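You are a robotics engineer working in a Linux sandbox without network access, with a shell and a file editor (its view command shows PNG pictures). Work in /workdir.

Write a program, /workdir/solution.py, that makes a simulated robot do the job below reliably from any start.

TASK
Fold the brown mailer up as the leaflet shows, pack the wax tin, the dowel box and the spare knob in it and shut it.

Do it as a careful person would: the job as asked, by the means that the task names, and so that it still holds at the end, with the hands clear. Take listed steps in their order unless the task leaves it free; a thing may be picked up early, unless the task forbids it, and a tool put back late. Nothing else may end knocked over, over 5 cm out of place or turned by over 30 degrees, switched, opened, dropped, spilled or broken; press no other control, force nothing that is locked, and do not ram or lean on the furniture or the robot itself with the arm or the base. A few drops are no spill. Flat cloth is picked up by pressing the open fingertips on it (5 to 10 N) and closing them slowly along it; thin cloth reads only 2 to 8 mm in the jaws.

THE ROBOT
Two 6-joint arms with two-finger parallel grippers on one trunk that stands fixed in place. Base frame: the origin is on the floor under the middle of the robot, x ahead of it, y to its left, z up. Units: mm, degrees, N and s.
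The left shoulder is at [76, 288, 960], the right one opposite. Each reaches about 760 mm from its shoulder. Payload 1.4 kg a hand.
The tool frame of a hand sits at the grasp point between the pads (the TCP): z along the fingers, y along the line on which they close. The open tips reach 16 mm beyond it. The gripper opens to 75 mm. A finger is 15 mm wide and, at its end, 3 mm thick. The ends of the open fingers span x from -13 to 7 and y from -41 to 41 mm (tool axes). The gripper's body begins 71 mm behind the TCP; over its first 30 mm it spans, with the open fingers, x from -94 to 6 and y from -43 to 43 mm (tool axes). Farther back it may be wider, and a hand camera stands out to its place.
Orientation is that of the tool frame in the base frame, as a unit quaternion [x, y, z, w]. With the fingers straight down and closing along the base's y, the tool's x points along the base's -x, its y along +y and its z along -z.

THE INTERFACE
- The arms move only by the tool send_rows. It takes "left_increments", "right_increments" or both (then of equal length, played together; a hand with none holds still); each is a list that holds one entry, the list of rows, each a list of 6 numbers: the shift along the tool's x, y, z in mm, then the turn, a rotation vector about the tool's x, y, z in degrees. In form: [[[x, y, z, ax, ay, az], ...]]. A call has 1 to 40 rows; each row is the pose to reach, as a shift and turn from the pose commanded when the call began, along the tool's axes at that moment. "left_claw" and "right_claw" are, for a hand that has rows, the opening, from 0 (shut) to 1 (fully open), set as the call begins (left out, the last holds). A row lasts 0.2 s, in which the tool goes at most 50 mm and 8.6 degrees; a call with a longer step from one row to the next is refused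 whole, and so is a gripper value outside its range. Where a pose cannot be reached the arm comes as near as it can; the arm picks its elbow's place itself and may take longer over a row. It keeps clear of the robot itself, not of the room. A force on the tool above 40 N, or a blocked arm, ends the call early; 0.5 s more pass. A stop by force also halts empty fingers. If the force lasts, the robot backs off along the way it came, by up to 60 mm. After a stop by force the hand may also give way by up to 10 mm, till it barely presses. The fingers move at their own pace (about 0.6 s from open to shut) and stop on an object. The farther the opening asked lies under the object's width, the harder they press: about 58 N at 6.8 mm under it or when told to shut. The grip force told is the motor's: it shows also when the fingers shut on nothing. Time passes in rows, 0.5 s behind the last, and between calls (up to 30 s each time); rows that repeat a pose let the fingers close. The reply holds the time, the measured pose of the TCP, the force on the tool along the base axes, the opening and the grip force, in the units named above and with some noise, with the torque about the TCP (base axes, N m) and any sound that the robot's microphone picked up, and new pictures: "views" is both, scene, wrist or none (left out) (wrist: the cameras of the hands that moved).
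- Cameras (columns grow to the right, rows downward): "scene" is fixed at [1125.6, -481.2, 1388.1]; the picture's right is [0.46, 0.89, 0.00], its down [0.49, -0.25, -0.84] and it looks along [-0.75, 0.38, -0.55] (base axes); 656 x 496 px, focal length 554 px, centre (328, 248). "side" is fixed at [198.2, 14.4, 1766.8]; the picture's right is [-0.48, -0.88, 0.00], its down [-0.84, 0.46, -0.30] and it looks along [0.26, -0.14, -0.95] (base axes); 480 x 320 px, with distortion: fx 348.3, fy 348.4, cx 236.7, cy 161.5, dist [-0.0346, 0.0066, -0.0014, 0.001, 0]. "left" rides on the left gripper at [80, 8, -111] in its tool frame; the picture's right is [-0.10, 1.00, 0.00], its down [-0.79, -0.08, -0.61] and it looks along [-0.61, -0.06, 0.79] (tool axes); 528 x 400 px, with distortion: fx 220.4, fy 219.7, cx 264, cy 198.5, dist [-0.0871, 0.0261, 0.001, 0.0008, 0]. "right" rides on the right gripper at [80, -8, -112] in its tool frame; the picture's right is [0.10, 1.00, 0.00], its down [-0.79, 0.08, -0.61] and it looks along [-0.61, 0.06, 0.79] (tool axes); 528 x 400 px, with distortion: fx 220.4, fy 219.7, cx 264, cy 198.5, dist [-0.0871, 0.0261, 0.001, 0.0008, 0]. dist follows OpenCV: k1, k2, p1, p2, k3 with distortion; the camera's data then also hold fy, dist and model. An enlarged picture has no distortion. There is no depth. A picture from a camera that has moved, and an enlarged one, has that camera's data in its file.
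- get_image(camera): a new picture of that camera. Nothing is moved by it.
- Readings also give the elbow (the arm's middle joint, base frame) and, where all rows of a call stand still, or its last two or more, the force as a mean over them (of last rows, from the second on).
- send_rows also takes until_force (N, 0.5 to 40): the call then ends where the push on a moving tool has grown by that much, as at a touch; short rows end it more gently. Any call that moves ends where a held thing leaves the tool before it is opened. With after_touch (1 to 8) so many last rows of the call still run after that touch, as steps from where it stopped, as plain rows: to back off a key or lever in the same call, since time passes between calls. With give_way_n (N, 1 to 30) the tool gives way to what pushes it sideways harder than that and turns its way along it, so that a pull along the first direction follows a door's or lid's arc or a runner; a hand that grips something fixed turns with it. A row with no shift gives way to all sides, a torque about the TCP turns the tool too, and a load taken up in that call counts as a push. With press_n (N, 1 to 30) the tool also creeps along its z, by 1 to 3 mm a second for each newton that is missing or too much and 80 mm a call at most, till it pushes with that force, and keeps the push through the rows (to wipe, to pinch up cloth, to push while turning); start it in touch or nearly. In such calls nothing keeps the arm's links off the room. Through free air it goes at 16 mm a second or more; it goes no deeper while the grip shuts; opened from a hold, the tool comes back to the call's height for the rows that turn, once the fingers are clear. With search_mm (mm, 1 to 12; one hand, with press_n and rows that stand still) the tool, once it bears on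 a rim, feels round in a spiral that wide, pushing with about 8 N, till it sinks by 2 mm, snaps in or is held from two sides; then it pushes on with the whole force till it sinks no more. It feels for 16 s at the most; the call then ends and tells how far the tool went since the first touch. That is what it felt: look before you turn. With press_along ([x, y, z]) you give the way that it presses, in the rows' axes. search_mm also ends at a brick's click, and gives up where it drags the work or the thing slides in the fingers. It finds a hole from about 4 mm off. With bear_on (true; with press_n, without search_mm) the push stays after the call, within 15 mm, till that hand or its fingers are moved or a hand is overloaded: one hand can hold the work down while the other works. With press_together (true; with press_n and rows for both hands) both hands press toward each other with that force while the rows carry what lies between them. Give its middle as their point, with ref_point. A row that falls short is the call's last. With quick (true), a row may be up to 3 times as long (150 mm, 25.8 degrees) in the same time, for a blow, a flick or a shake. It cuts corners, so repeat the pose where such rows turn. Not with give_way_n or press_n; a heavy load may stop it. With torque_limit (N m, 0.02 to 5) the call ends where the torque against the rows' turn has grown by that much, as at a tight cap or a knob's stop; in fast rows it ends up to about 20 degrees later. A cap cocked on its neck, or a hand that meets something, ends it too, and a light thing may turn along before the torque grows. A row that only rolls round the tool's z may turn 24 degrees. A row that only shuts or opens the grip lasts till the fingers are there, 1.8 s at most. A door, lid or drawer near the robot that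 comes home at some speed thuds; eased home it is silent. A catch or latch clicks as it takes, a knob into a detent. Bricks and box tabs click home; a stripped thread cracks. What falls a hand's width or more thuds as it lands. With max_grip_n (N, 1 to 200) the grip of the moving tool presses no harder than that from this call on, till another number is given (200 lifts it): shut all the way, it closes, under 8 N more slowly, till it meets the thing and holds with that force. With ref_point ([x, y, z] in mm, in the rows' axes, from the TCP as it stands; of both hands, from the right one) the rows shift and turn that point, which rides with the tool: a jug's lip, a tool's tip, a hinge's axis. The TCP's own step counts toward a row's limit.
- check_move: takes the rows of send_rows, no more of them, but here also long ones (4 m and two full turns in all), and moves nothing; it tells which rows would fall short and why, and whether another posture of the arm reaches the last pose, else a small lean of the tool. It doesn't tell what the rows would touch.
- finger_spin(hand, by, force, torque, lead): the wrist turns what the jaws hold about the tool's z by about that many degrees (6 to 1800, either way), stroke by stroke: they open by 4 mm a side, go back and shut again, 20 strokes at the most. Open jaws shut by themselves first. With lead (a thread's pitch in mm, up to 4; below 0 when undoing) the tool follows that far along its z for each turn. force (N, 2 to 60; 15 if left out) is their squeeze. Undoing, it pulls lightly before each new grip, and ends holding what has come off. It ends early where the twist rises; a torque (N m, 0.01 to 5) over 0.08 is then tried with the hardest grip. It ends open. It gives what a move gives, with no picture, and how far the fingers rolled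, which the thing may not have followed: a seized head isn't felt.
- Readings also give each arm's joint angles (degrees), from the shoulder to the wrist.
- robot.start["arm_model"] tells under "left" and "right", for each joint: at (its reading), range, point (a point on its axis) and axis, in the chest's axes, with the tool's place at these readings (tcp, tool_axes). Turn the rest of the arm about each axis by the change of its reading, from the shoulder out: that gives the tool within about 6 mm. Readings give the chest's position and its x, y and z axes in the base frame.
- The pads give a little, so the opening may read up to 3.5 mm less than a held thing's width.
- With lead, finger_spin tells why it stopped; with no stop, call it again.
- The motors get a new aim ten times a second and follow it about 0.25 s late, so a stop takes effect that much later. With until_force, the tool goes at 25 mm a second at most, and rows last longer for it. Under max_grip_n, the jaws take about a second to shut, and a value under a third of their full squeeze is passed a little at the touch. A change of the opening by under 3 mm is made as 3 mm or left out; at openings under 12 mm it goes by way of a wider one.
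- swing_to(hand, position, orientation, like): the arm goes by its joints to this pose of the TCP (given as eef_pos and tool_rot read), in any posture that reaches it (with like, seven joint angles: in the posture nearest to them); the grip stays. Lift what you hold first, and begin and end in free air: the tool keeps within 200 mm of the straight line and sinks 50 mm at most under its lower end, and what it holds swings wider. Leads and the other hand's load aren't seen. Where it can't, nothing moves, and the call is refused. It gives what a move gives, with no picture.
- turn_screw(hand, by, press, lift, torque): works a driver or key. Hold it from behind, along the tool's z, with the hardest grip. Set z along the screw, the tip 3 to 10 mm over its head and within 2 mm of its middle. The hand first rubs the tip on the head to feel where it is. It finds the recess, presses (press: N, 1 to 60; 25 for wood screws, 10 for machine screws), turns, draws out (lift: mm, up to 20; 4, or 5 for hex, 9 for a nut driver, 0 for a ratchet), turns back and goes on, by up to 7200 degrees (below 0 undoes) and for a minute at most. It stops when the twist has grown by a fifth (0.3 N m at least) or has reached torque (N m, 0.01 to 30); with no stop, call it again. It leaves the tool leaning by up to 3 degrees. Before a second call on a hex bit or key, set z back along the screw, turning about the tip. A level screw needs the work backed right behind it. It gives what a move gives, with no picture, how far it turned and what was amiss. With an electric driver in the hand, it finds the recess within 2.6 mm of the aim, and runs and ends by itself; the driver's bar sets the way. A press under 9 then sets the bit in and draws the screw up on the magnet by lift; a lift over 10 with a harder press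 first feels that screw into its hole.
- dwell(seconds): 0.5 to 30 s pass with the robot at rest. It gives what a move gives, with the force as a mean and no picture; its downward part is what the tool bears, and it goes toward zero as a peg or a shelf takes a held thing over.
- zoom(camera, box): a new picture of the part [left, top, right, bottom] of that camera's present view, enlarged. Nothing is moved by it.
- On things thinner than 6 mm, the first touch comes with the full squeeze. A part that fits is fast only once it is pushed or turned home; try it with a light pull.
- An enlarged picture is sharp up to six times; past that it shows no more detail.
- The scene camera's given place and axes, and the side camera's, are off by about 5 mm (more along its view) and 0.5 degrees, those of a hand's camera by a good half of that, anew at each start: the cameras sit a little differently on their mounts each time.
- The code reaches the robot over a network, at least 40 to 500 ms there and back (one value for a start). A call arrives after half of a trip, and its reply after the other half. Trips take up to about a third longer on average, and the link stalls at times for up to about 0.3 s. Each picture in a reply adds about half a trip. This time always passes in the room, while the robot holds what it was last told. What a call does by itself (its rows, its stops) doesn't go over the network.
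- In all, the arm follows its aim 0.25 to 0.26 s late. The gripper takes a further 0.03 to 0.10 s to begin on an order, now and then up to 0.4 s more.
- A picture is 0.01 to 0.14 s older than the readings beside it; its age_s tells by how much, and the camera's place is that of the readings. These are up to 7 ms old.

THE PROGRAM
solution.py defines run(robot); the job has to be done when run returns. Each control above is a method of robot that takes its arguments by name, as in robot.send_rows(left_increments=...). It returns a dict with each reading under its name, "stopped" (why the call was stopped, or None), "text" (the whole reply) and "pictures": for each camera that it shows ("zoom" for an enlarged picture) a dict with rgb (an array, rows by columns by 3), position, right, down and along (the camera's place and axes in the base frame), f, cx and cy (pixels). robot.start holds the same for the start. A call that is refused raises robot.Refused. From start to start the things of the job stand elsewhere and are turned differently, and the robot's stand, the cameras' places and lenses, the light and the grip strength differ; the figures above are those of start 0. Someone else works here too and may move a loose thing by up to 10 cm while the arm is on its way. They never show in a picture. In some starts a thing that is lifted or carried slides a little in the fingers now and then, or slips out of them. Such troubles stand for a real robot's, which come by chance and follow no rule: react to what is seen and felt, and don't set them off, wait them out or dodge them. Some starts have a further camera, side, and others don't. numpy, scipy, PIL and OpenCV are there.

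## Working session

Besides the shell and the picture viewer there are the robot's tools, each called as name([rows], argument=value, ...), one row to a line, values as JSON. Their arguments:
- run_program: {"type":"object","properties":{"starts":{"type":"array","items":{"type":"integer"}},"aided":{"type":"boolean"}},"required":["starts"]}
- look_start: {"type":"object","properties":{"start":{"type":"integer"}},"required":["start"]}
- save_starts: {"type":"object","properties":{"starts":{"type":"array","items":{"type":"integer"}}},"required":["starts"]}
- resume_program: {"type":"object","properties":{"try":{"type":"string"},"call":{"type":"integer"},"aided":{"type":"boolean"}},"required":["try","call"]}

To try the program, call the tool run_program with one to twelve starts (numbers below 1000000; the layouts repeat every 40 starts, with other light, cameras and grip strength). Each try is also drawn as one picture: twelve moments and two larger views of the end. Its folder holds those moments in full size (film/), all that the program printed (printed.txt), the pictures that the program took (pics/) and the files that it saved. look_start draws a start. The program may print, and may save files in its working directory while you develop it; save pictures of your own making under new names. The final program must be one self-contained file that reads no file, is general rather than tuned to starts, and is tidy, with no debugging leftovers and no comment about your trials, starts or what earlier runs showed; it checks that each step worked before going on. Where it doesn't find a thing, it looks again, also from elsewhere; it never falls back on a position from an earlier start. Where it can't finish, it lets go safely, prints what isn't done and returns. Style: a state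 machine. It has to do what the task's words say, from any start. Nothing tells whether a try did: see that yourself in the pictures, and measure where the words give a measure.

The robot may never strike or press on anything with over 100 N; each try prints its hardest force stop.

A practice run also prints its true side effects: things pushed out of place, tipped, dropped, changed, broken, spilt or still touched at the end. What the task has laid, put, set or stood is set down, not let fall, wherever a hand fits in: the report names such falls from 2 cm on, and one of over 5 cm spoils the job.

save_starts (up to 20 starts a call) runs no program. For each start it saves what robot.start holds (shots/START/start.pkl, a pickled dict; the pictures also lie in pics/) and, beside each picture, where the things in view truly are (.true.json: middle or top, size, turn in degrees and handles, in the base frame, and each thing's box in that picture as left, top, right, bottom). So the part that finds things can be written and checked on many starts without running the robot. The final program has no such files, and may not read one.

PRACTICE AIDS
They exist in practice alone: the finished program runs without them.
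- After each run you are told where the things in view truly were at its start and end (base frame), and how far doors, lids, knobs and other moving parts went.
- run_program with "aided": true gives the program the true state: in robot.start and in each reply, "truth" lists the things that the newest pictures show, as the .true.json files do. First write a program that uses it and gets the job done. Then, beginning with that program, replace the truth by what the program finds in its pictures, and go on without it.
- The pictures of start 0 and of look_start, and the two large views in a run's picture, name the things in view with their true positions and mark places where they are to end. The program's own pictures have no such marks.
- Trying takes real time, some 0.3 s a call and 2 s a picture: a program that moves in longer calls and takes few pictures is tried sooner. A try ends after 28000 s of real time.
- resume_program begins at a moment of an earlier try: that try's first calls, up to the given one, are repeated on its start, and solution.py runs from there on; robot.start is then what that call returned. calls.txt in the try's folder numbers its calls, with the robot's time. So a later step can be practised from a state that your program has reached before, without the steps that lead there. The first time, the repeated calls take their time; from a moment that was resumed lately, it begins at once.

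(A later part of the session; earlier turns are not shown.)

run_program(starts=[45,54,55,56,57,58,59,61], aided=true)

```text
start 45: the program ran to its end; ended at 259 s after 154 calls; force stops 0; side effects: none; picture: runs/080_start45/film.png
truly, at the start (base frame, mm): brown mailer middle [371.0, -173.0, 741.0], turned 63.0 degrees; wax tin middle [505.0, 35.0, 750.0], turned -41.0 degrees; brown mailer inside top [368.0, -171.0, 742.0], turned 63.0 degrees; dowel box middle [341.0, -465.0, 750.0], turned -55.0 degrees; spare knob middle [234.0, -462.0, 751.0], turned -177.0 degrees; brown mailer right lid wing middle [270.0, -2.0, 741.0], turned to 0.0 degrees (shut 90.0, open 0.0); brown mailer right back ear middle [351.0, -31.0, 741.0], turned to 0.0 degrees (shut 90.0, open 0.0); brown mailer lid middle [224.0, -99.0, 741.0], turned to -0.0 degrees (shut 90.0, open 0.0); brown mailer back wall middle [297.0, -135.0, 741.0], turned to -0.0 degrees (shut 90.0, open 0.0); brown mailer left wall top middle [303.0, -309.0, 741.0], turned to 0.0 degrees (shut 90.0, open 0.0); brown mailer left inner wall middle [290.0, -335.0, 741.0], turned to 0.0 degrees (shut 90.0, open 0.0); brown mailer tuck flap middle [153.0, -63.0, 741.0], turned to -0.0 degrees (shut 90.0, open 0.0); brown mailer left back ear middle [245.0, -241.0, 741.0], turned to 0.0 degrees (shut 90.0, open 0.0); brown mailer left outer wall middle [316.0, -283.0, 741.0], turned to -0.0 degrees (shut 90.0, open 0.0); brown mailer right outer wall middle [426.0, -63.0, 741.0], turned to -0.0 degrees (shut 90.0, open 0.0); brown mailer right wall top middle [439.0, -36.0, 741.0], turned to 0.0 degrees (shut 90.0, open 0.0)
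truly, at the end (base frame, mm): brown mailer middle [361.0, 89.0, 741.0], turned 94.0 degrees; wax tin middle [430.0, 438.0, 750.0], turned -11.0 degrees; brown mailer inside top [357.0, 88.0, 742.0], turned 94.0 degrees; dowel box middle [341.0, -465.0, 750.0], turned -55.0 degrees; spare knob middle [234.0, -462.0, 751.0], turned -177.0 degrees; brown mailer right back ear middle [273.0, 201.0, 741.0], turned to 0.0 degrees (shut 90.0, open 0.0); brown mailer right outer wall middle [354.0, 211.0, 741.0], turned to -0.0 degrees (shut 90.0, open 0.0); brown mailer right wall top middle [352.0, 241.0, 741.0], turned to 0.0 degrees (shut 90.0, open 0.0); brown mailer right inner wall middle [350.0, 269.0, 741.0], turned to 0.1 degrees (shut 90.0, open 0.0); brown mailer left inner wall middle [373.0, -92.0, 741.0], turned to 0.2 degrees (shut 90.0, open 0.0); brown mailer right lid wing middle [188.0, 186.0, 741.0], turned to 0.0 degrees (shut 90.0, open 0.0); brown mailer back wall middle [278.0, 83.0, 741.0], turned to -0.0 degrees (shut 90.0, open 0.0); brown mailer left wall top middle [371.0, -63.0, 741.0], turned to 0.1 degrees (shut 90.0, open 0.0); brown mailer left back ear middle [287.0, -34.0, 741.0], turned to 0.0 degrees (shut 90.0, open 0.0); brown mailer right front ear middle [435.0, 211.0, 741.0], turned to 0.0 degrees (shut 90.0, open 0.0); brown mailer left outer wall middle [369.0, -34.0, 741.0], turned to -0.0 degrees (shut 90.0, open 0.0)
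truly, parts that move: brown mailer right lid wing turns from 90 (shut) to 0 (open) degrees: 0 at the start, 0 to 0 on the way, 0 at the end; brown mailer right back ear turns from 90 (shut) to 0 (open) degrees: 0 at the start, 0 to 0 on the way, 0 at the end; brown mailer lid turns from 90 (shut) to 0 (open) degrees: -0 at the start, -0 to -0 on the way, 0 at the end; brown mailer back wall turns from 90 (shut) to 0 (open) degrees: -0 at the start, -0 to -0 on the way, -0 at the end; brown mailer left wall top turns from 90 (shut) to 0 (open) degrees: 0 at the start, 0 to 0.1 on the way, 0.1 at the end; brown mailer left inner wall turns from 90 (shut) to 0 (open) degrees: 0 at the start, 0 to 0.2 on the way, 0.2 at the end; brown mailer tuck flap turns from 90 (shut) to 0 (open) degrees: -0 at the start, -0 to -0 on the way, -0 at the end; brown mailer left back ear turns from 90 (shut) to 0 (open) degrees: 0 at the start, 0 to 0 on the way, 0 at the end
Not done: could not find the mailer; the mailer is not packed and shut.

start 54: the program ran to its end; ended at 928 s after 522 calls; force stops 0; side effects: none; picture: runs/080_start54/film.png
truly, at the start (base frame, mm): brown mailer middle [508.0, -60.0, 741.0], turned 37.0 degrees; wax tin middle [343.0, 271.0, 750.0], turned -157.0 degrees; brown mailer inside top [505.0, -57.0, 742.0], turned 37.0 degrees; dowel box middle [460.0, -371.0, 750.0], turned -130.0 degrees; spare knob middle [610.0, -313.0, 751.0], turned -134.0 degrees; brown mailer left lid wing middle [322.0, 8.0, 741.0], turned to 0.0 degrees (shut 90.0, open 0.0); brown mailer tuck flap middle [361.0, 134.0, 741.0], turned to -0.0 degrees (shut 90.0, open 0.0); brown mailer lid middle [409.0, 72.0, 741.0], turned to -0.0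 degrees (shut 90.0, open 0.0); brown mailer left back ear middle [365.0, -66.0, 741.0], turned to 0.0 degrees (shut 90.0, open 0.0); brown mailer back wall middle [458.0, 6.0, 741.0], turned to -0.0 degrees (shut 90.0, open 0.0); brown mailer right lid wing middle [493.0, 138.0, 741.0], turned to 0.0 degrees (shut 90.0, open 0.0); brown mailer left outer wall middle [410.0, -134.0, 741.0], turned to -0.0 degrees (shut 90.0, open 0.0); brown mailer left wall top middle [386.0, -152.0, 741.0], turned to 0.0 degrees (shut 90.0, open 0.0); brown mailer left inner wall middle [363.0, -169.0, 741.0], turned to 0.0 degrees (shut 90.0, open 0.0); brown mailer right back ear middle [553.0, 76.0, 741.0], turned to 0.0 degrees (shut 90.0, open 0.0); brown mailer left front ear middle [463.0, -196.0, 741.0], turned to -0.0 degrees (shut 90.0, open 0.0)
truly, at the end (base frame, mm): brown mailer middle [369.0, -4.0, 741.0], turned -96.0 degrees; wax tin middle [386.0, 31.0, 752.0], turned -134.0 degrees; brown mailer inside top [373.0, -4.0, 742.0], turned -96.0 degrees; dowel box middle [364.0, -47.0, 752.0], turned 175.0 degrees; spare knob middle [348.0, 1.0, 753.0], turned -171.0 degrees; brown mailer right wall top middle [359.0, -97.0, 795.0], turned to 87.2 degrees (shut 90.0, open 0.0); brown mailer left wall top middle [380.0, 90.0, 795.0], turned to 87.7 degrees (shut 90.0, open 0.0); brown mailer right front ear middle [328.0, -93.0, 767.0], turned to 89.5 degrees (shut 90.0, open 0.0); brown mailer right lid wing middle [359.0, -86.0, 773.0], turned to 101.3 degrees (shut 90.0, open 0.0); brown mailer right outer wall middle [359.0, -99.0, 768.0], turned to 89.5 degrees (shut 90.0, open 0.0); brown mailer right inner wall middle [359.0, -94.0, 769.0], turned to 92.0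 degrees (shut 90.0, open 0.0); brown mailer left front ear middle [348.0, 93.0, 767.0], turned to 89.5 degrees (shut 90.0, open 0.0); brown mailer right back ear middle [390.0, -100.0, 766.0], turned to 89.5 degrees (shut 90.0, open 0.0); brown mailer lid middle [369.0, -4.0, 793.0], turned to 90.9 degrees (shut 90.0, open 0.0); brown mailer left lid wing middle [377.0, 80.0, 773.0], turned to 99.6 degrees (shut 90.0, open 0.0); brown mailer left outer wall middle [380.0, 92.0, 768.0], turned to 89.5 degrees (shut 90.0, open 0.0)
truly, parts that move: brown mailer left lid wing turns from 90 (shut) to 0 (open) degrees: 0 at the start, -0.1 to 167.7 on the way, 99.6 at the end; brown mailer tuck flap turns from 90 (shut) to 0 (open) degrees: -0 at the start, -4.4 to 114.6 on the way, 88.6 at the end; brown mailer lid turns from 90 (shut) to 0 (open) degrees: -0 at the start, -34.5 to 90.9 on the way, 90.9 at the end; brown mailer left back ear turns from 90 (shut) to 0 (open) degrees: 0 at the start, 0 to 151.6 on the way, 89.5 at the end; brown mailer back wall turns from 90 (shut) to 0 (open) degrees: -0 at the start, -0 to 143.6 on the way, 91.2 at the end; brown mailer right lid wing turns from 90 (shut) to 0 (open) degrees: 0 at the start, -0.1 to 170.3 on the way, 101.3 at the end; brown mailer left outer wall turns from 90 (shut) to 0 (open) degrees: -0 at the start, -0.3 to 90.5 on the way, 89.5 at the end; brown mailer left wall top turns from 90 (shut) to 0 (open) degrees: 0 at the start, -0.1 to 102.3 on the way, 87.7 at the end
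The mailer is folded, packed and shut.

start 55: the program ran to its end; ended at 1035 s after 571 calls; force stops 2, the hardest at 42 N; side effects: none; picture: runs/080_start55/film.png
truly, at the start (base frame, mm): brown mailer middle [337.0, -3.0, 741.0], turned -111.0 degrees; wax tin middle [430.0, 289.0, 750.0], turned -125.0 degrees; brown mailer inside top [341.0, -4.0, 742.0], turned -111.0 degrees; dowel box middle [245.0, -356.0, 750.0], turned 139.0 degrees; spare knob middle [331.0, -496.0, 751.0], turned 121.0 degrees; brown mailer front wall middle [260.0, 26.0, 741.0], turned to 0.0 degrees (shut 90.0, open 0.0); brown mailer right inner wall middle [273.0, -172.0, 741.0], turned to 0.0 degrees (shut 90.0, open 0.0); brown mailer right wall top middle [283.0, -145.0, 741.0], turned to 0.0 degrees (shut 90.0, open 0.0); brown mailer left front ear middle [303.0, 136.0, 741.0], turned to -0.0 degrees (shut 90.0, open 0.0); brown mailer right back ear middle [372.0, -142.0, 741.0], turned to 0.0 degrees (shut 90.0, open 0.0); brown mailer right front ear middle [219.0, -84.0, 741.0], turned to -0.0 degrees (shut 90.0, open 0.0); brown mailer right outer wall middle [294.0, -118.0, 741.0], turned to -0.0 degrees (shut 90.0, open 0.0); brown mailer left outer wall middle [381.0, 112.0, 741.0], turned to -0.0 degrees (shut 90.0, open 0.0); brown mailer back wall middle [415.0, -32.0, 741.0], turned to -0.0 degrees (shut 90.0, open 0.0); brown mailer right lid wing middle [455.0, -163.0, 741.0], turned to 0.0 degrees (shut 90.0, open 0.0); brown mailer left wall top middle [391.0, 140.0, 741.0], turned to 0.0 degrees (shut 90.0, open 0.0)
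truly, at the end (base frame, mm): brown mailer middle [366.0, -3.0, 741.0], turned -97.0 degrees; wax tin middle [381.0, 28.0, 752.0], turned -103.0 degrees; brown mailer inside top [370.0, -4.0, 742.0], turned -97.0 degrees; dowel box middle [357.0, -45.0, 752.0], turned 175.0 degrees; spare knob middle [344.0, 3.0, 753.0], turned 84.0 degrees; brown mailer right wall top middle [354.0, -96.0, 795.0], turned to 86.4 degrees (shut 90.0, open 0.0); brown mailer left wall top middle [378.0, 90.0, 795.0], turned to 87.1 degrees (shut 90.0, open 0.0); brown mailer right front ear middle [322.0, -92.0, 767.0], turned to 89.5 degrees (shut 90.0, open 0.0); brown mailer right lid wing middle [354.0, -86.0, 773.0], turned to 100.6 degrees (shut 90.0, open 0.0); brown mailer right outer wall middle [354.0, -99.0, 768.0], turned to 89.5 degrees (shut 90.0, open 0.0); brown mailer right inner wall middle [354.0, -94.0, 769.0], turned to 92.8 degrees (shut 90.0, open 0.0); brown mailer right back ear middle [385.0, -100.0, 766.0], turned to 89.5 degrees (shut 90.0, open 0.0); brown mailer left front ear middle [346.0, 93.0, 767.0], turned to 89.5 degrees (shut 90.0, open 0.0); brown mailer lid middle [366.0, -3.0, 793.0], turned to 90.8 degrees (shut 90.0, open 0.0); brown mailer left lid wing middle [375.0, 79.0, 773.0], turned to 102.3 degrees (shut 90.0, open 0.0); brown mailer left outer wall middle [378.0, 92.0, 768.0], turned to 89.5 degrees (shut 90.0, open 0.0)
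truly, parts that move: brown mailer front wall turns from 90 (shut) to 0 (open) degrees: 0 at the start, -33 to 147 on the way, 89.1 at the end; brown mailer right inner wall turns from 90 (shut) to 0 (open) degrees: 0 at the start, 0 to 107.8 on the way, 92.8 at the end; brown mailer right wall top turns from 90 (shut) to 0 (open) degrees: 0 at the start, -0.4 to 100.9 on the way, 86.4 at the end; brown mailer left front ear turns from 90 (shut) to 0 (open) degrees: -0 at the start, -12.9 to 156.9 on the way, 89.5 at the end; brown mailer right back ear turns from 90 (shut) to 0 (open) degrees: 0 at the start, -3.4 to 151.2 on the way, 89.5 at the end; brown mailer right front ear turns from 90 (shut) to 0 (open) degrees: -0 at the start, -12.9 to 154.4 on the way, 89.5 at the end; brown mailer right outer wall turns from 90 (shut) to 0 (open) degrees: -0 at the start, -2.2 to 90.4 on the way, 89.5 at the end; brown mailer left outer wall turns from 90 (shut) to 0 (open) degrees: -0 at the start, -18.6 to 90.5 on the way, 89.5 at the end
In "align": a move was stopped (stopped in row 5 (left hand): the force on the tool passed its limit at 42 N (the readings are from after the stop); the commanded pose is now the measured one).
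In "pry": a move was stopped (stopped in row 1 (left hand): the force on the tool passed its limit at 40 N (the readings are from after the stop); the commanded pose is now the measured one).
The mailer is folded, packed and shut.

start 56: the program ran to its end; ended at 698 s after 390 calls; force stops 1, the hardest at 40 N; side effects: care box left side is still touched; picture: runs/080_start56/film.png
truly, at the start (base frame, mm): brown mailer middle [372.0, 66.0, 741.0], turned 132.0 degrees; wax tin middle [483.0, 309.0, 750.0], turned 152.0 degrees; brown mailer inside top [369.0, 63.0, 742.0], turned 132.0 degrees; dowel box middle [284.0, -293.0, 750.0], turned 24.0 degrees; spare knob middle [375.0, -172.0, 751.0], turned -64.0 degrees; brown mailer left lid wing middle [319.0, -126.0, 741.0], turned to 0.0 degrees (shut 90.0, open 0.0); brown mailer right front ear middle [355.0, 208.0, 741.0], turned to -0.0 degrees (shut 90.0, open 0.0); brown mailer right outer wall middle [291.0, 158.0, 741.0], turned to 0.0 degrees (shut 90.0, open 0.0); brown mailer right wall top middle [271.0, 179.0, 741.0], turned to 0.0 degrees (shut 90.0, open 0.0); brown mailer front wall middle [434.0, 121.0, 741.0], turned to 0.0 degrees (shut 90.0, open 0.0); brown mailer left back ear middle [390.0, -76.0, 741.0], turned to 0.0 degrees (shut 90.0, open 0.0); brown mailer lid middle [249.0, -44.0, 741.0], turned to -0.0 degrees (shut 90.0, open 0.0); brown mailer right inner wall middle [252.0, 201.0, 741.0], turned to 0.0 degrees (shut 90.0, open 0.0); brown mailer tuck flap middle [190.0, -96.0, 741.0], turned to -0.0 degrees (shut 90.0, open 0.0); brown mailer back wall middle [310.0, 10.0, 741.0], turned to -0.0 degrees (shut 90.0, open 0.0); brown mailer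 right back ear middle [233.0, 100.0, 741.0], turned to 0.0 degrees (shut 90.0, open 0.0)
truly, at the end (base frame, mm): brown mailer middle [252.0, -143.0, 799.0], turned -20.0 degrees; wax tin middle [434.0, 447.0, 750.0], turned 152.0 degrees; brown mailer inside top [254.0, -139.0, 799.0], turned -20.0 degrees; dowel box middle [559.0, -485.0, 750.0], turned 91.0 degrees; spare knob middle [441.0, -428.0, 751.0], turned -63.0 degrees; brown mailer tuck flap middle [373.0, -31.0, 930.0], turned to -0.2 degrees (shut 90.0, open 0.0); brown mailer left lid wing middle [241.0, -24.0, 926.0], turned to -0.2 degrees (shut 90.0, open 0.0); brown mailer lid middle [328.0, -56.0, 871.0], turned to -1.3 degrees (shut 90.0, open 0.0); brown mailer left front ear middle [183.0, -148.0, 875.0], turned to 89.5 degrees (shut 90.0, open 0.0); brown mailer front wall middle [253.0, -199.0, 832.0], turned to 83.3 degrees (shut 90.0, open 0.0); brown mailer left back ear middle [202.0, -77.0, 865.0], turned to 89.1 degrees (shut 90.0, open 0.0); brown mailer left outer wall middle [154.0, -107.0, 862.0], turned to 5.9 degrees (shut 90.0, open 0.0); brown mailer left wall top middle [131.0, -99.0, 879.0], turned to 1.0 degrees (shut 90.0, open 0.0); brown mailer back wall middle [281.0, -81.0, 809.0], turned to 73.6 degrees (shut 90.0, open 0.0); brown mailer left inner wall middle [110.0, -90.0, 897.0], turned to 1.1 degrees (shut 90.0, open 0.0); brown mailer right inner wall middle [369.0, -173.0, 791.0], turned to 59.3 degrees (shut 90.0, open 0.0)
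truly, parts that move: brown mailer left lid wing turns from 90 (shut) to 0 (open) degrees: 0 at the start, -0.2 to 0.8 on the way, -0.2 at the end; brown mailer right front ear turns from 90 (shut) to 0 (open) degrees: -0 at the start, -14.2 to 157.8 on the way, 87.3 at the end; brown mailer right outer wall turns from 90 (shut) to 0 (open) degrees: 0 at the start, -2.2 to 90.5 on the way, 87.8 at the end; brown mailer right wall top turns from 90 (shut) to 0 (open) degrees: 0 at the start, -0.4 to 102.9 on the way, 50.8 at the end; brown mailer front wall turns from 90 (shut) to 0 (open) degrees: 0 at the start, -24.1 to 147.7 on the way, 83.3 at the end; brown mailer left back ear turns from 90 (shut) to 0 (open) degrees: 0 at the start, 0 to 151.3 on the way, 89.1 at the end; brown mailer lid turns from 90 (shut) to 0 (open) degrees: -0 at the start, -1.7 to 8.6 on the way, -1.3 at the end; brown mailer right inner wall turns from 90 (shut) to 0 (open) degrees: 0 at the start, 0 to 108.6 on the way, 59.3 at the end
In "sides": a move was stopped (stopped in row 2 (left hand): the force on the tool passed its limit at 40 N (the readings are from after the stop); the commanded pose is now the measured one).
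Not done: could not find the mailer; the mailer is not packed and shut.

start 57: the program ran to its end; ended at 278 s after 192 calls; force stops 0; side effects: none; picture: runs/080_start57/film.png
truly, at the start (base frame, mm): brown mailer middle [332.0, -41.0, 741.0], turned -94.0 degrees; wax tin middle [504.0, 306.0, 750.0], turned -3.0 degrees; brown mailer inside top [336.0, -41.0, 742.0], turned -94.0 degrees; dowel box middle [365.0, -312.0, 750.0], turned -3.0 degrees; spare knob middle [690.0, -139.0, 751.0], turned -43.0 degrees; brown mailer right wall top middle [322.0, -193.0, 741.0], turned to 0.0 degrees (shut 90.0, open 0.0); brown mailer right inner wall middle [320.0, -222.0, 741.0], turned to 0.0 degrees (shut 90.0, open 0.0); brown mailer right outer wall middle [324.0, -163.0, 741.0], turned to 0.0 degrees (shut 90.0, open 0.0); brown mailer right back ear middle [406.0, -164.0, 741.0], turned to 0.0 degrees (shut 90.0, open 0.0); brown mailer right front ear middle [243.0, -153.0, 741.0], turned to -0.0 degrees (shut 90.0, open 0.0); brown mailer left inner wall middle [344.0, 140.0, 741.0], turned to 0.0 degrees (shut 90.0, open 0.0); brown mailer left wall top middle [342.0, 111.0, 741.0], turned to 0.0 degrees (shut 90.0, open 0.0); brown mailer left outer wall middle [340.0, 82.0, 741.0], turned to 0.0 degrees (shut 90.0, open 0.0); brown mailer right lid wing middle [492.0, -159.0, 741.0], turned to 0.0 degrees (shut 90.0, open 0.0); brown mailer left front ear middle [259.0, 82.0, 741.0], turned to -0.0 degrees (shut 90.0, open 0.0); brown mailer back wall middle [415.0, -46.0, 741.0], turned to -0.0 degrees (shut 90.0, open 0.0)
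truly, at the end (base frame, mm): brown mailer middle [332.0, -41.0, 741.0], turned -94.0 degrees; wax tin middle [435.0, 446.0, 750.0], turned -3.0 degrees; brown mailer inside top [336.0, -41.0, 742.0], turned -94.0 degrees; dowel box middle [439.0, -428.0, 750.0], turned -30.0 degrees; spare knob middle [724.0, -123.0, 751.0], turned -48.0 degrees; brown mailer right outer wall middle [324.0, -163.0, 741.0], turned to 0.0 degrees (shut 90.0, open 0.0); brown mailer right wall top middle [322.0, -193.0, 741.0], turned to 0.0 degrees (shut 90.0, open 0.0); brown mailer left inner wall middle [344.0, 140.0, 741.0], turned to 0.0 degrees (shut 90.0, open 0.0); brown mailer right front ear middle [243.0, -153.0, 741.0], turned to -0.0 degrees (shut 90.0, open 0.0); brown mailer right inner wall middle [320.0, -222.0, 741.0], turned to 0.0 degrees (shut 90.0, open 0.0); brown mailer left wall top middle [342.0, 111.0, 741.0], turned to 0.0 degrees (shut 90.0, open 0.0); brown mailer right back ear middle [406.0, -164.0, 741.0], turned to 0.0 degrees (shut 90.0, open 0.0); brown mailer left outer wall middle [340.0, 82.0, 741.0], turned to 0.0 degrees (shut 90.0, open 0.0); brown mailer left front ear middle [259.0, 82.0, 741.0], turned to -0.0 degrees (shut 90.0, open 0.0); brown mailer front wall middle [250.0, -35.0, 741.0], turned to 0.0 degrees (shut 90.0, open 0.0); brown mailer back wall middle [415.0, -46.0, 741.0], turned to -0.0 degrees (shut 90.0, open 0.0)
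truly, parts that move: brown mailer right wall top turns from 90 (shut) to 0 (open) degrees: 0 at the start, 0 to 0 on the way, 0 at the end; brown mailer right inner wall turns from 90 (shut) to 0 (open) degrees: 0 at the start, 0 to 0 on the way, 0 at the end; brown mailer right outer wall turns from 90 (shut) to 0 (open) degrees: 0 at the start, 0 to 0 on the way, 0 at the end; brown mailer right back ear turns from 90 (shut) to 0 (open) degrees: 0 at the start, 0 to 0 on the way, 0 at the end; brown mailer right front ear turns from 90 (shut) to 0 (open) degrees: -0 at the start, -0 to -0 on the way, -0 at the end; brown mailer left inner wall turns from 90 (shut) to 0 (open) degrees: 0 at the start, 0 to 0 on the way, 0 at the end; brown mailer left wall top turns from 90 (shut) to 0 (open) degrees: 0 at the start, 0 to 0 on the way, 0 at the end; brown mailer left outer wall turns from 90 (shut) to 0 (open) degrees: 0 at the start, 0 to 0 on the way, 0 at the end
In "clear": the jaws missed the thing.
In "clear": the jaws missed the thing.
In "clear": the jaws missed the thing.
In "clear": no hand gets at the spare knob.
Not done: could not set the spare knob aside; the mailer is not packed and shut.

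start 58: the program ran to its end; ended at 767 s after 435 calls; force stops 2, the hardest at 40 N; side effects: none; picture: runs/080_start58/film.png
truly, at the start (base frame, mm): brown mailer middle [442.0, -89.0, 741.0], turned 77.0 degrees; wax tin middle [588.0, 287.0, 750.0], turned 1.0 degrees; brown mailer inside top [438.0, -88.0, 742.0], turned 77.0 degrees; dowel box middle [569.0, -294.0, 750.0], turned 73.0 degrees; spare knob middle [307.0, -247.0, 751.0], turned 66.0 degrees; brown mailer right lid wing middle [304.0, 53.0, 741.0], turned to 0.0 degrees (shut 90.0, open 0.0); brown mailer lid middle [282.0, -52.0, 741.0], turned to -0.0 degrees (shut 90.0, open 0.0); brown mailer tuck flap middle [205.0, -35.0, 741.0], turned to -0.0 degrees (shut 90.0, open 0.0); brown mailer right back ear middle [389.0, 44.0, 741.0], turned to 0.0 degrees (shut 90.0, open 0.0); brown mailer back wall middle [361.0, -71.0, 741.0], turned to -0.0 degrees (shut 90.0, open 0.0); brown mailer left back ear middle [337.0, -186.0, 741.0], turned to 0.0 degrees (shut 90.0, open 0.0); brown mailer right outer wall middle [470.0, 31.0, 741.0], turned to -0.0 degrees (shut 90.0, open 0.0); brown mailer left lid wing middle [256.0, -157.0, 741.0], turned to 0.0 degrees (shut 90.0, open 0.0); brown mailer right wall top middle [476.0, 59.0, 741.0], turned to 0.0 degrees (shut 90.0, open 0.0); brown mailer left inner wall middle [402.0, -266.0, 741.0], turned to 0.0 degrees (shut 90.0, open 0.0); brown mailer left wall top middle [408.0, -238.0, 741.0], turned to 0.0 degrees (shut 90.0, open 0.0)
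truly, at the end (base frame, mm): brown mailer middle [325.0, -2.0, 796.0], turned -82.0 degrees; wax tin middle [422.0, 442.0, 750.0], turned 1.0 degrees; brown mailer inside top [327.0, -2.0, 792.0], turned -82.0 degrees; dowel box middle [543.0, -491.0, 750.0], turned 106.0 degrees; spare knob middle [419.0, -431.0, 751.0], turned 65.0 degrees; brown mailer right front ear middle [360.0, -92.0, 834.0], turned to 88.3 degrees (shut 90.0, open 0.0); brown mailer left front ear middle [333.0, 94.0, 834.0], turned to 89.8 degrees (shut 90.0, open 0.0); brown mailer left inner wall middle [313.0, 178.0, 799.0], turned to 0.5 degrees (shut 90.0, open 0.0); brown mailer front wall middle [342.0, 0.0, 858.0], turned to 84.6 degrees (shut 90.0, open 0.0); brown mailer left wall top middle [312.0, 149.0, 798.0], turned to 0.7 degrees (shut 90.0, open 0.0); brown mailer right outer wall middle [362.0, -111.0, 800.0], turned to 51.0 degrees (shut 90.0, open 0.0); brown mailer left outer wall middle [312.0, 120.0, 797.0], turned to 9.1 degrees (shut 90.0, open 0.0); brown mailer right wall top middle [387.0, -124.0, 804.0], turned to 50.7 degrees (shut 90.0, open 0.0); brown mailer right inner wall middle [394.0, -97.0, 805.0], turned to 59.2 degrees (shut 90.0, open 0.0); brown mailer right back ear middle [373.0, -91.0, 765.0], turned to 87.0 degrees (shut 90.0, open 0.0); brown mailer left back ear middle [346.0, 96.0, 765.0], turned to 87.7 degrees (shut 90.0, open 0.0)
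truly, parts that move: brown mailer right lid wing turns from 90 (shut) to 0 (open) degrees: 0 at the start, 0 to 0.1 on the way, -0 at the end; brown mailer lid turns from 90 (shut) to 0 (open) degrees: -0 at the start, -0.1 to 8.5 on the way, 0 at the end; brown mailer tuck flap turns from 90 (shut) to 0 (open) degrees: -0 at the start, -0 to 0.1 on the way, 0.1 at the end; brown mailer right back ear turns from 90 (shut) to 0 (open) degrees: 0 at the start, -3.7 to 149.1 on the way, 87 at the end; brown mailer back wall turns from 90 (shut) to 0 (open) degrees: -0 at the start, -0 to 143.3 on the way, 88.9 at the end; brown mailer left back ear turns from 90 (shut) to 0 (open) degrees: 0 at the start, 0 to 148.7 on the way, 87.7 at the end; brown mailer right outer wall turns from 90 (shut) to 0 (open) degrees: -0 at the start, -2 to 90.5 on the way, 51 at the end; brown mailer left lid wing turns from 90 (shut) to 0 (open) degrees: 0 at the start, 0 to 0.3 on the way, -0 at the end
In "pry": a move was stopped (stopped in row 2 (left hand): the force on the tool passed its limit at 40 N (the readings are from after the stop); the commanded pose is now the measured one).
In "sides": a move was stopped (stopped in row 2 (left hand): the force on the tool passed its limit at 40 N (the readings are from after the stop); the commanded pose is now the measured one).
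Not done: could not find the mailer; the mailer is not packed and shut.

start 59: the program ran to its end; ended at 808 s after 448 calls; force stops 2, the hardest at 40 N; side effects: none; picture: runs/080_start59/film.png
truly, at the start (base frame, mm): brown mailer middle [269.0, -190.0, 741.0], turned -66.0 degrees; wax tin middle [417.0, 133.0, 750.0], turned -38.0 degrees; brown mailer inside top [273.0, -188.0, 742.0], turned -66.0 degrees; dowel box middle [522.0, -429.0, 750.0], turned 141.0 degrees; spare knob middle [453.0, -319.0, 751.0], turned -125.0 degrees; brown mailer left back ear middle [296.0, -49.0, 741.0], turned to 0.0 degrees (shut 90.0, open 0.0); brown mailer left wall top middle [208.0, -51.0, 741.0], turned to 0.0 degrees (shut 90.0, open 0.0); brown mailer left outer wall middle [219.0, -78.0, 741.0], turned to 0.0 degrees (shut 90.0, open 0.0); brown mailer left inner wall middle [196.0, -24.0, 741.0], turned to 0.0 degrees (shut 90.0, open 0.0); brown mailer left lid wing middle [378.0, -24.0, 741.0], turned to 0.0 degrees (shut 90.0, open 0.0); brown mailer back wall middle [345.0, -156.0, 741.0], turned to -0.0 degrees (shut 90.0, open 0.0); brown mailer left front ear middle [147.0, -115.0, 741.0], turned to -0.0 degrees (shut 90.0, open 0.0); brown mailer right inner wall middle [342.0, -356.0, 741.0], turned to 0.0 degrees (shut 90.0, open 0.0); brown mailer lid middle [420.0, -123.0, 741.0], turned to -0.0 degrees (shut 90.0, open 0.0); brown mailer right wall top middle [331.0, -329.0, 741.0], turned to 0.0 degrees (shut 90.0, open 0.0); brown mailer right outer wall middle [319.0, -303.0, 741.0], turned to 0.0 degrees (shut 90.0, open 0.0)
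truly, at the end (base frame, mm): brown mailer middle [320.0, -33.0, 796.0], turned -65.0 degrees; wax tin middle [440.0, 442.0, 750.0], turned -37.0 degrees; brown mailer inside top [321.0, -33.0, 792.0], turned -65.0 degrees; dowel box middle [522.0, -429.0, 750.0], turned 141.0 degrees; spare knob middle [384.0, -446.0, 751.0], turned -125.0 degrees; brown mailer right front ear middle [378.0, -110.0, 835.0], turned to 88.1 degrees (shut 90.0, open 0.0); brown mailer front wall middle [334.0, -27.0, 858.0], turned to 84.4 degrees (shut 90.0, open 0.0); brown mailer left front ear middle [300.0, 60.0, 835.0], turned to 90.7 degrees (shut 90.0, open 0.0); brown mailer left inner wall middle [257.0, 136.0, 798.0], turned to 0.6 degrees (shut 90.0, open 0.0); brown mailer right outer wall middle [386.0, -127.0, 800.0], turned to 51.3 degrees (shut 90.0, open 0.0); brown mailer right wall top middle [413.0, -132.0, 804.0], turned to 51.2 degrees (shut 90.0, open 0.0); brown mailer left wall top middle [264.0, 108.0, 798.0], turned to 0.7 degrees (shut 90.0, open 0.0); brown mailer right inner wall middle [413.0, -104.0, 806.0], turned to 58.0 degrees (shut 90.0, open 0.0); brown mailer left outer wall middle [272.0, 80.0, 797.0], turned to 8.6 degrees (shut 90.0, open 0.0); brown mailer right back ear middle [391.0, -105.0, 765.0], turned to 87.1 degrees (shut 90.0, open 0.0); brown mailer left back ear middle [313.0, 66.0, 766.0], turned to 90.0 degrees (shut 90.0, open 0.0)
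truly, parts that move: brown mailer left back ear turns from 90 (shut) to 0 (open) degrees: 0 at the start, 0 to 152.5 on the way, 90 at the end; brown mailer left wall top turns from 90 (shut) to 0 (open) degrees: 0 at the start, -0.1 to 0.7 on the way, 0.7 at the end; brown mailer left outer wall turns from 90 (shut) to 0 (open) degrees: 0 at the start, -0.9 to 23.4 on the way, 8.6 at the end; brown mailer left inner wall turns from 90 (shut) to 0 (open) degrees: 0 at the start, -0.2 to 0.6 on the way, 0.6 at the end; brown mailer left lid wing turns from 90 (shut) to 0 (open) degrees: 0 at the start, -0.1 to 0.2 on the way, 0.2 at the end; brown mailer back wall turns from 90 (shut) to 0 (open) degrees: -0 at the start, -0 to 143 on the way, 80.1 at the end; brown mailer left front ear turns from 90 (shut) to 0 (open) degrees: -0 at the start, -14.7 to 157.3 on the way, 90.7 at the end; brown mailer right inner wall turns from 90 (shut) to 0 (open) degrees: 0 at the start, 0 to 107.4 on the way, 58 at the end
In "align": a move was stopped (stopped in row 9 (right hand): the force on the tool passed its limit at 40 N (the readings are from after the stop); the commanded pose is now the measured one).
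In "sides": a move was stopped (stopped in row 3 (left hand): the force on the tool passed its limit at 40 N (the readings are from after the stop); the commanded pose is now the measured one).
Not done: could not find the mailer; the mailer is not packed and shut.

start 61: the program ran to its end; ended at 389 s after 298 calls; force stops 0; side effects: none; picture: runs/080_start61/film.png
truly, at the start (base frame, mm): brown mailer middle [447.0, -91.0, 741.0], turned -145.0 degrees; wax tin middle [469.0, 294.0, 750.0], turned -140.0 degrees; brown mailer inside top [450.0, -94.0, 742.0], turned -145.0 degrees; dowel box middle [551.0, -460.0, 750.0], turned 164.0 degrees; spare knob middle [309.0, -338.0, 751.0], turned 171.0 degrees; brown mailer right inner wall middle [299.0, -195.0, 741.0], turned to 0.0 degrees (shut 90.0, open 0.0); brown mailer right wall top middle [323.0, -178.0, 741.0], turned to 0.0 degrees (shut 90.0, open 0.0); brown mailer right outer wall middle [347.0, -162.0, 741.0], turned to -0.0 degrees (shut 90.0, open 0.0); brown mailer right back ear middle [398.0, -225.0, 741.0], turned to 0.0 degrees (shut 90.0, open 0.0); brown mailer right front ear middle [304.0, -92.0, 741.0], turned to -0.0 degrees (shut 90.0, open 0.0); brown mailer front wall middle [400.0, -23.0, 741.0], turned to 0.0 degrees (shut 90.0, open 0.0); brown mailer right lid wing middle [455.0, -289.0, 741.0], turned to 0.0 degrees (shut 90.0, open 0.0); brown mailer back wall middle [495.0, -159.0, 741.0], turned to -0.0 degrees (shut 90.0, open 0.0); brown mailer left front ear middle [497.0, 44.0, 741.0], turned to -0.0 degrees (shut 90.0, open 0.0); brown mailer lid middle [542.0, -226.0, 741.0], turned to -0.0 degrees (shut 90.0, open 0.0); brown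 mailer tuck flap middle [588.0, -290.0, 741.0], turned to -0.0 degrees (shut 90.0, open 0.0)
truly, at the end (base frame, mm): brown mailer middle [447.0, -91.0, 741.0], turned -145.0 degrees; wax tin middle [433.0, 442.0, 750.0], turned -139.0 degrees; brown mailer inside top [450.0, -94.0, 742.0], turned -145.0 degrees; dowel box middle [551.0, -460.0, 750.0], turned 164.0 degrees; spare knob middle [408.0, -430.0, 751.0], turned 171.0 degrees; brown mailer right wall top middle [323.0, -178.0, 741.0], turned to 0.0 degrees (shut 90.0, open 0.0); brown mailer right inner wall middle [299.0, -195.0, 741.0], turned to 0.0 degrees (shut 90.0, open 0.0); brown mailer right outer wall middle [347.0, -162.0, 741.0], turned to -0.0 degrees (shut 90.0, open 0.0); brown mailer right front ear middle [304.0, -92.0, 741.0], turned to -0.0 degrees (shut 90.0, open 0.0); brown mailer right back ear middle [398.0, -225.0, 741.0], turned to 0.0 degrees (shut 90.0, open 0.0); brown mailer front wall middle [400.0, -23.0, 741.0], turned to 0.0 degrees (shut 90.0, open 0.0); brown mailer back wall middle [495.0, -159.0, 741.0], turned to -0.0 degrees (shut 90.0, open 0.0); brown mailer right lid wing middle [455.0, -289.0, 741.0], turned to 0.0 degrees (shut 90.0, open 0.0); brown mailer left front ear middle [497.0, 44.0, 741.0], turned to -0.0 degrees (shut 90.0, open 0.0); brown mailer lid middle [542.0, -226.0, 741.0], turned to -0.0 degrees (shut 90.0, open 0.0); brown mailer left outer wall middle [548.0, -20.0, 741.0], turned to -0.0 degrees (shut 90.0, open 0.0)
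truly, parts that move: brown mailer right inner wall turns from 90 (shut) to 0 (open) degrees: 0 at the start, 0 to 0 on the way, 0 at the end; brown mailer right wall top turns from 90 (shut) to 0 (open) degrees: 0 at the start, 0 to 0 on the way, 0 at the end; brown mailer right outer wall turns from 90 (shut) to 0 (open) degrees: -0 at the start, -0 to -0 on the way, -0 at the end; brown mailer right back ear turns from 90 (shut) to 0 (open) degrees: 0 at the start, 0 to 0 on the way, 0 at the end; brown mailer right front ear turns from 90 (shut) to 0 (open) degrees: -0 at the start, -0 to -0 on the way, -0 at the end; brown mailer front wall turns from 90 (shut) to 0 (open) degrees: 0 at the start, 0 to 0 on the way, 0 at the end; brown mailer right lid wing turns from 90 (shut) to 0 (open) degrees: 0 at the start, 0 to 0 on the way, 0 at the end; brown mailer back wall turns from 90 (shut) to 0 (open) degrees: -0 at the start, -0 to -0 on the way, -0 at the end
In "align": a move was stopped (out of reach).
In "align": a move was stopped (out of reach).
In "align": a move was stopped (out of reach).
In "align": a move was stopped (out of reach).
In "align": a move was stopped (out of reach).
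In "align": a move was stopped (out of reach).
In "align": a move was stopped (out of reach).
In "align": a move was stopped (out of reach).
In "align": a move was stopped (out of reach).
In "align": a move was stopped (out of reach).
In "align": a move was stopped (out of reach).
In "align": a move was stopped (out of reach).
In "align": a move was stopped (out of reach).
In "align": a move was stopped (out of reach).
Not done: could not turn the blank; the mailer is not packed and shut.
```

```bash
cd /workdir; for s in 56 58 59; do echo "## $s"; grep -n "STATE ears" runs/080_start$s/log.txt | tail -1; awk '/STATE ears/{n=NR} {a[NR]=$0} END{for(i=n-1;i<=NR;i++) print a[i]}' runs/080_start$s/log.txt | cut -c1-150 | head -42; done
```

```text
## 56
178:STATE ears 306..328 t599 real771
LOOK 13 n328 t599 q0.74 405,0,-90.7 d[-1.3  0.  -0.2] rfe=94-1 rbe=89-0 (4s)
STATE ears 306..328 t599 real771
  . 330 hold_back_.go r w40 e[ 0  1 -1] F[0 0 0] 
  . 331 hold_back_.grip r w1 e[ 0  1 -1] F[0 0 0] 
  . 332 hold_back_.go r w1 e[1 1 0] F[1 1 1] 
LOOK 14 n336 t615 q0.75 407,3,-91.3 d[-2.1 -0.3  0.2] bw=89-1 (1s)
  . 338 hold_side.go l w44 e[1 1 0] F[-1  1  0] 
  . 339 hold_side.go l w16 e[-4  1 -2] F[1 0 3] 
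  . 340 hold_side.grip l w1 e[-4  1 -2] F[-1  0  3] 
  . 341 hold_side.go l w1 e[-5  1 -3] F[0 0 5] 
  . 342 clamp_ears.let_go r w40 e[0 0 0] F[ 0  0 -1] 
  . 343 clamp_ears.let_go r w40 e[ 0  1 -1] F[0 1 0] 
LOOK 15 n347 t631 q0.73 407,3,-91.0 d[-2.2  0.2  0.5] (1s)
  . 349 raise_side.go l w1 e[-5  2 -4] F[ 0 -1 10] 
  . 350 raise_side.go r w0 e[0 1 1] F[ 2  0 -1] 
  . 351 raise_side.move r w0 e[-1 -1 -1] F[ 1  0 -2] l w1 e[-5  2 -3] F[-2  1 10] 
  . 352 raise_side.go r w0 e[ 0 -2 -2] F[ 2  0 -1] 
  . 353 raise_side.go r w30 e[-1 -2 -2] F[ 0 -1 -1] 
  . 354 raise_side.go r w30 e[ 1 -1  0] F[-1 -2  3] 
  . 355 latch_side.go r w30 e[4 4 2] F[0 0 1] 
   text 356 stopped in row 2 (left hand): the force on the tool passed its limit at 40 N (the readings are from after the stop); the commanded pose is
  . 356 latch_side.go r w5 e[0 0 0] F[ 0 -1  0] 
STATE sides 328..356 t648 real858
>> In "sides": a move was stopped (stopped in row 2 (left hand): the force on the tool passed its limit at 40 N (the readings are from after the stop)
  . 357 release.grip l w19 e[-1 -2 -1] F[0 0 2] 
  . 358 release.shift l w19 e[-2 -1 -1] F[ 0  0 -1] 
  . 359 release.grip r w24 e[ 0  1 -1] F[-1 -1  1] 
  . 360 release.shift r w24 e[ 0  0 -3] F[ 0  0 -1] 
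LOOK 16 n370 t661 q-0.43 334,-81,-115.7 d[ 86.5  61.7 -95.2] fw=83-8 bw=74+20 row~28 rwt~88 riw=59-113 low=6-7 (3s)
LOOK 17 n376 t667 q-0.33 223,-106,149.2 d[-24.1  37.2 169.7] fw=83-8 bw=74+15 row~60 riw=59-144 low=6-5 (3s)
LOOK 18 n382 t677 q-0.42 165,-129,-84.8 d[-81.8  14.4 -64.3] fw=83-8 bw=74+8 row~65 riw~-75 low=6-6 (2s)
LOOK 19 n388 t688 q-0.20 273,-164,-14.5 d[ 25.5 -20.8   6. ] bw=74-7 rfe=87+6 row~90 rwt=51+35 riw=59+24 low~2 (2s)
>> Not done: could not find the mailer; the mailer is not packed and shut.
END n390 t698 real939
## 58
209:STATE ears 351..373 t671 real866
LOOK 16 n373 t671 q0.67 400,3,-90.5 d[-1.1 -0.2  0.4] fw~96 rfe=91-7 rbe=88-1 lfe=93-6 (3s)
STATE ears 351..373 t671 real866
  . 375 hold_back_.go r w40 e[-1  1  0] F[0 0 1] 
  . 376 hold_back_.grip r w1 e[-1  1  0] F[0 0 1] 
  . 377 hold_back_.go r w1 e[1 1 0] F[0 0 1] 
LOOK 17 n381 t687 q0.59 409,7,-95.0 d[-1.  0. -0.] bw=89-1 rfe=91-7 lfe=93-6 (1s)
  . 383 hold_side.go l w44 e[-1 -1  0] F[ 0 -1  0] 
  . 384 hold_side.go l w16 e[-3  1 -1] F[ 0 -1  3] 
  . 385 hold_side.grip l w1 e[-2  2 -1] F[-2  1  4] 
  . 386 hold_side.go l w1 e[-3  2 -2] F[ 0  1 10] 
  . 387 clamp_ears.let_go r w40 e[-1  0 -1] F[1 1 0] 
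  . 388 clamp_ears.let_go r w40 e[ 0  0 -1] F[ 1  0 -1] 
LOOK 18 n392 t701 q0.58 408,5,-94.7 d[-1.6 -1.3  0.2] fw=87+9 rfe=91-7 lfe=90-3 (1s)
  . 394 raise_side.go l w1 e[-3  3 -2] F[-5  3 16] 
  . 395 raise_side.go r w0 e[ 1  0 -1] F[ 0  0 -2] 
  . 396 raise_side.move r w0 e[-1 -1 -2] F[ 1 -1  0] l w1 e[-3  1 -2] F[-3  2 10] 
  . 397 raise_side.go r w0 e[ 0 -1 -3] F[ 1 -1 -1] 
  . 398 raise_side.go r w30 e[-1 -1 -2] F[ 0 -1 -1] 
  . 399 raise_side.go r w30 e[1 0 1] F[-1 -1  2] 
  . 400 latch_side.go r w30 e[2 4 2] F[-1  0  1] 
   text 401 stopped in row 2 (left hand): the force on the tool passed its limit at 40 N (the readings are from after the stop); the commanded pose is
  . 401 latch_side.go r w5 e[0 0 0] F[ 0 -1  0] 
STATE sides 373..401 t719 real949
>> In "sides": a move was stopped (stopped in row 2 (left hand): the force on the tool passed its limit at 40 N (the readings are from after the stop)
  . 402 release.grip l w19 e[ 0 -2  0] F[-1  1  2] 
  . 403 release.shift l w19 e[-1 -1 -1] F[ 0 -1 -1] 
  . 404 release.grip r w24 e[ 0  0 -1] F[-1  0 -1] 
  . 405 release.shift r w24 e[-2 -1 -3] F[ 1  0 -1] 
LOOK 19 n415 t733 q-0.41 401,-24,-81.5 d[ 66.3 -20.8   0.4] fw=85-10 bw~92 rfe=88-7 row=51+44 rwt=51+36 riw=59-103 low=9-9 (2s)
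LOOK 20 n421 t738 q-0.36 393,47,97.5 d[ 58.2  50.3 179.4] fw=85-10 bw~82 rfe=88-4 row=51+43 rwt=51+35 riw=59-104 low=9-7 (2s)
LOOK 21 n427 t747 q-0.44 428,47,112.7 d[  93.7   50.  -165.4] fw=85+9 bw~68 rfe=88-4 row=51+45 rwt=51+36 riw=59-62 low=9-7 (3s)
LOOK 22 n433 t757 q-0.31 402,-36,-72.3 d[ 67.5 -32.5   9.6] fw=85-5 bw~92 rfe=88-4 row=51+39 rwt=51+35 riw=59-73 low=9-7 (2s)
>> Not done: could not find the mailer; the mailer is not packed and shut.
END n435 t766 real1012
## 59
215:STATE ears 364..386 t703 real926
LOOK 18 n386 t703 q0.70 405,4,-90.1 d[ 0.2 -0.6  0.3] fw~89 rfe=92-0 rbe=90+1 (4s)
STATE ears 364..386 t703 real926
  . 388 hold_back_.go r w40 e[ 1  1 -1] F[0 0 1] 
  . 389 hold_back_.grip r w1 e[ 1  0 -2] F[0 0 3] 
  . 390 hold_back_.go r w1 e[4 1 0] F[0 0 1] 
LOOK 19 n394 t720 q0.66 409,5,-89.4 d[ 1.  -1.1 -0.1] bw=90-1 (1s)
  . 396 hold_side.go l w44 e[-1  0  0] F[-1  1  1] 
  . 397 hold_side.go l w16 e[-1  0  0] F[-2  0  9] 
  . 398 hold_side.grip l w1 e[-1  2  0] F[-2  0  6] 
  . 399 hold_side.go l w1 e[-2  2  0] F[ 0 -1  5] 
  . 400 clamp_ears.let_go r w40 e[ 2  0 -1] F[-1  0  0] 
  . 401 clamp_ears.let_go r w40 e[ 1  0 -3] F[1 1 0] 
LOOK 20 n405 t736 q0.67 409,6,-89.4 d[ 1.9 -0.3 -0. ] lfe=90+6 (0s)
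  . 407 raise_side.go l w1 e[-2  2 -2] F[-3  3 15] 
  . 408 raise_side.go r w0 e[-1 -1 -1] F[ 2 -1 -2] 
  . 409 raise_side.move r w0 e[ 0 -1 -3] F[1 0 0] l w1 e[-2  1 -1] F[-2  2 10] 
  . 410 raise_side.go r w0 e[ 0 -2 -5] F[0 0 0] 
  . 411 raise_side.go r w30 e[ 0 -2 -3] F[ 2 -1 -1] 
  . 412 raise_side.go r w30 e[ 2  0 -1] F[ 0 -2  2] 
  . 413 latch_side.go r w30 e[4 4 1] F[0 0 2] 
   text 414 stopped in row 3 (left hand): the force on the tool passed its limit at 40 N (the readings are from after the stop); the commanded pose is
  . 414 latch_side.go r w6 e[0 0 0] F[ 0 -1  0] 
STATE sides 386..414 t753 real1015
>> In "sides": a move was stopped (stopped in row 3 (left hand): the force on the tool passed its limit at 40 N (the readings are from after the stop)
  . 415 release.grip l w19 e[ 0 -1 -1] F[0 0 2] 
  . 416 release.shift l w19 e[-1  0 -4] F[ 2 -1  0] 
  . 417 release.grip r w24 e[ 0  1 -1] F[0 0 1] 
  . 418 release.shift r w24 e[-1  1 -4] F[1 2 0] 
LOOK 21 n428 t768 q-0.51 380,-17,-119.4 d[ 71.1  14.4 -54. ] fw=84+3 bw~93 rfe=88+4 row=51+44 rwt=51+36 riw=58-143 lfe=91+5 low=9-10 (4s)
LOOK 22 n434 t774 q-0.39 345,46,-168.5 d[  36.4   76.8 -103.1] fw=84-5 bw~65 row=51+39 rwt=51+36 riw=58-138 lfe=91+5 low=9-9 (3s)
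LOOK 23 n440 t785 q-0.45 410,5,100.3 d[101.4  35.7 165.6] bw=80-15 row=51+31 rwt=51+36 riw=58-55 lfe=91+5 low=9-11 (3s)
LOOK 24 n446 t798 q-0.38 312,14,-159.1 d[  3.5  44.9 -93.8] bw~68 row=51+44 rwt=51+33 riw=58+19 lfe=91+5 low=9-11 (2s)
>> Not done: could not find the mailer; the mailer is not packed and shut.
END n448 t807 real1089
```

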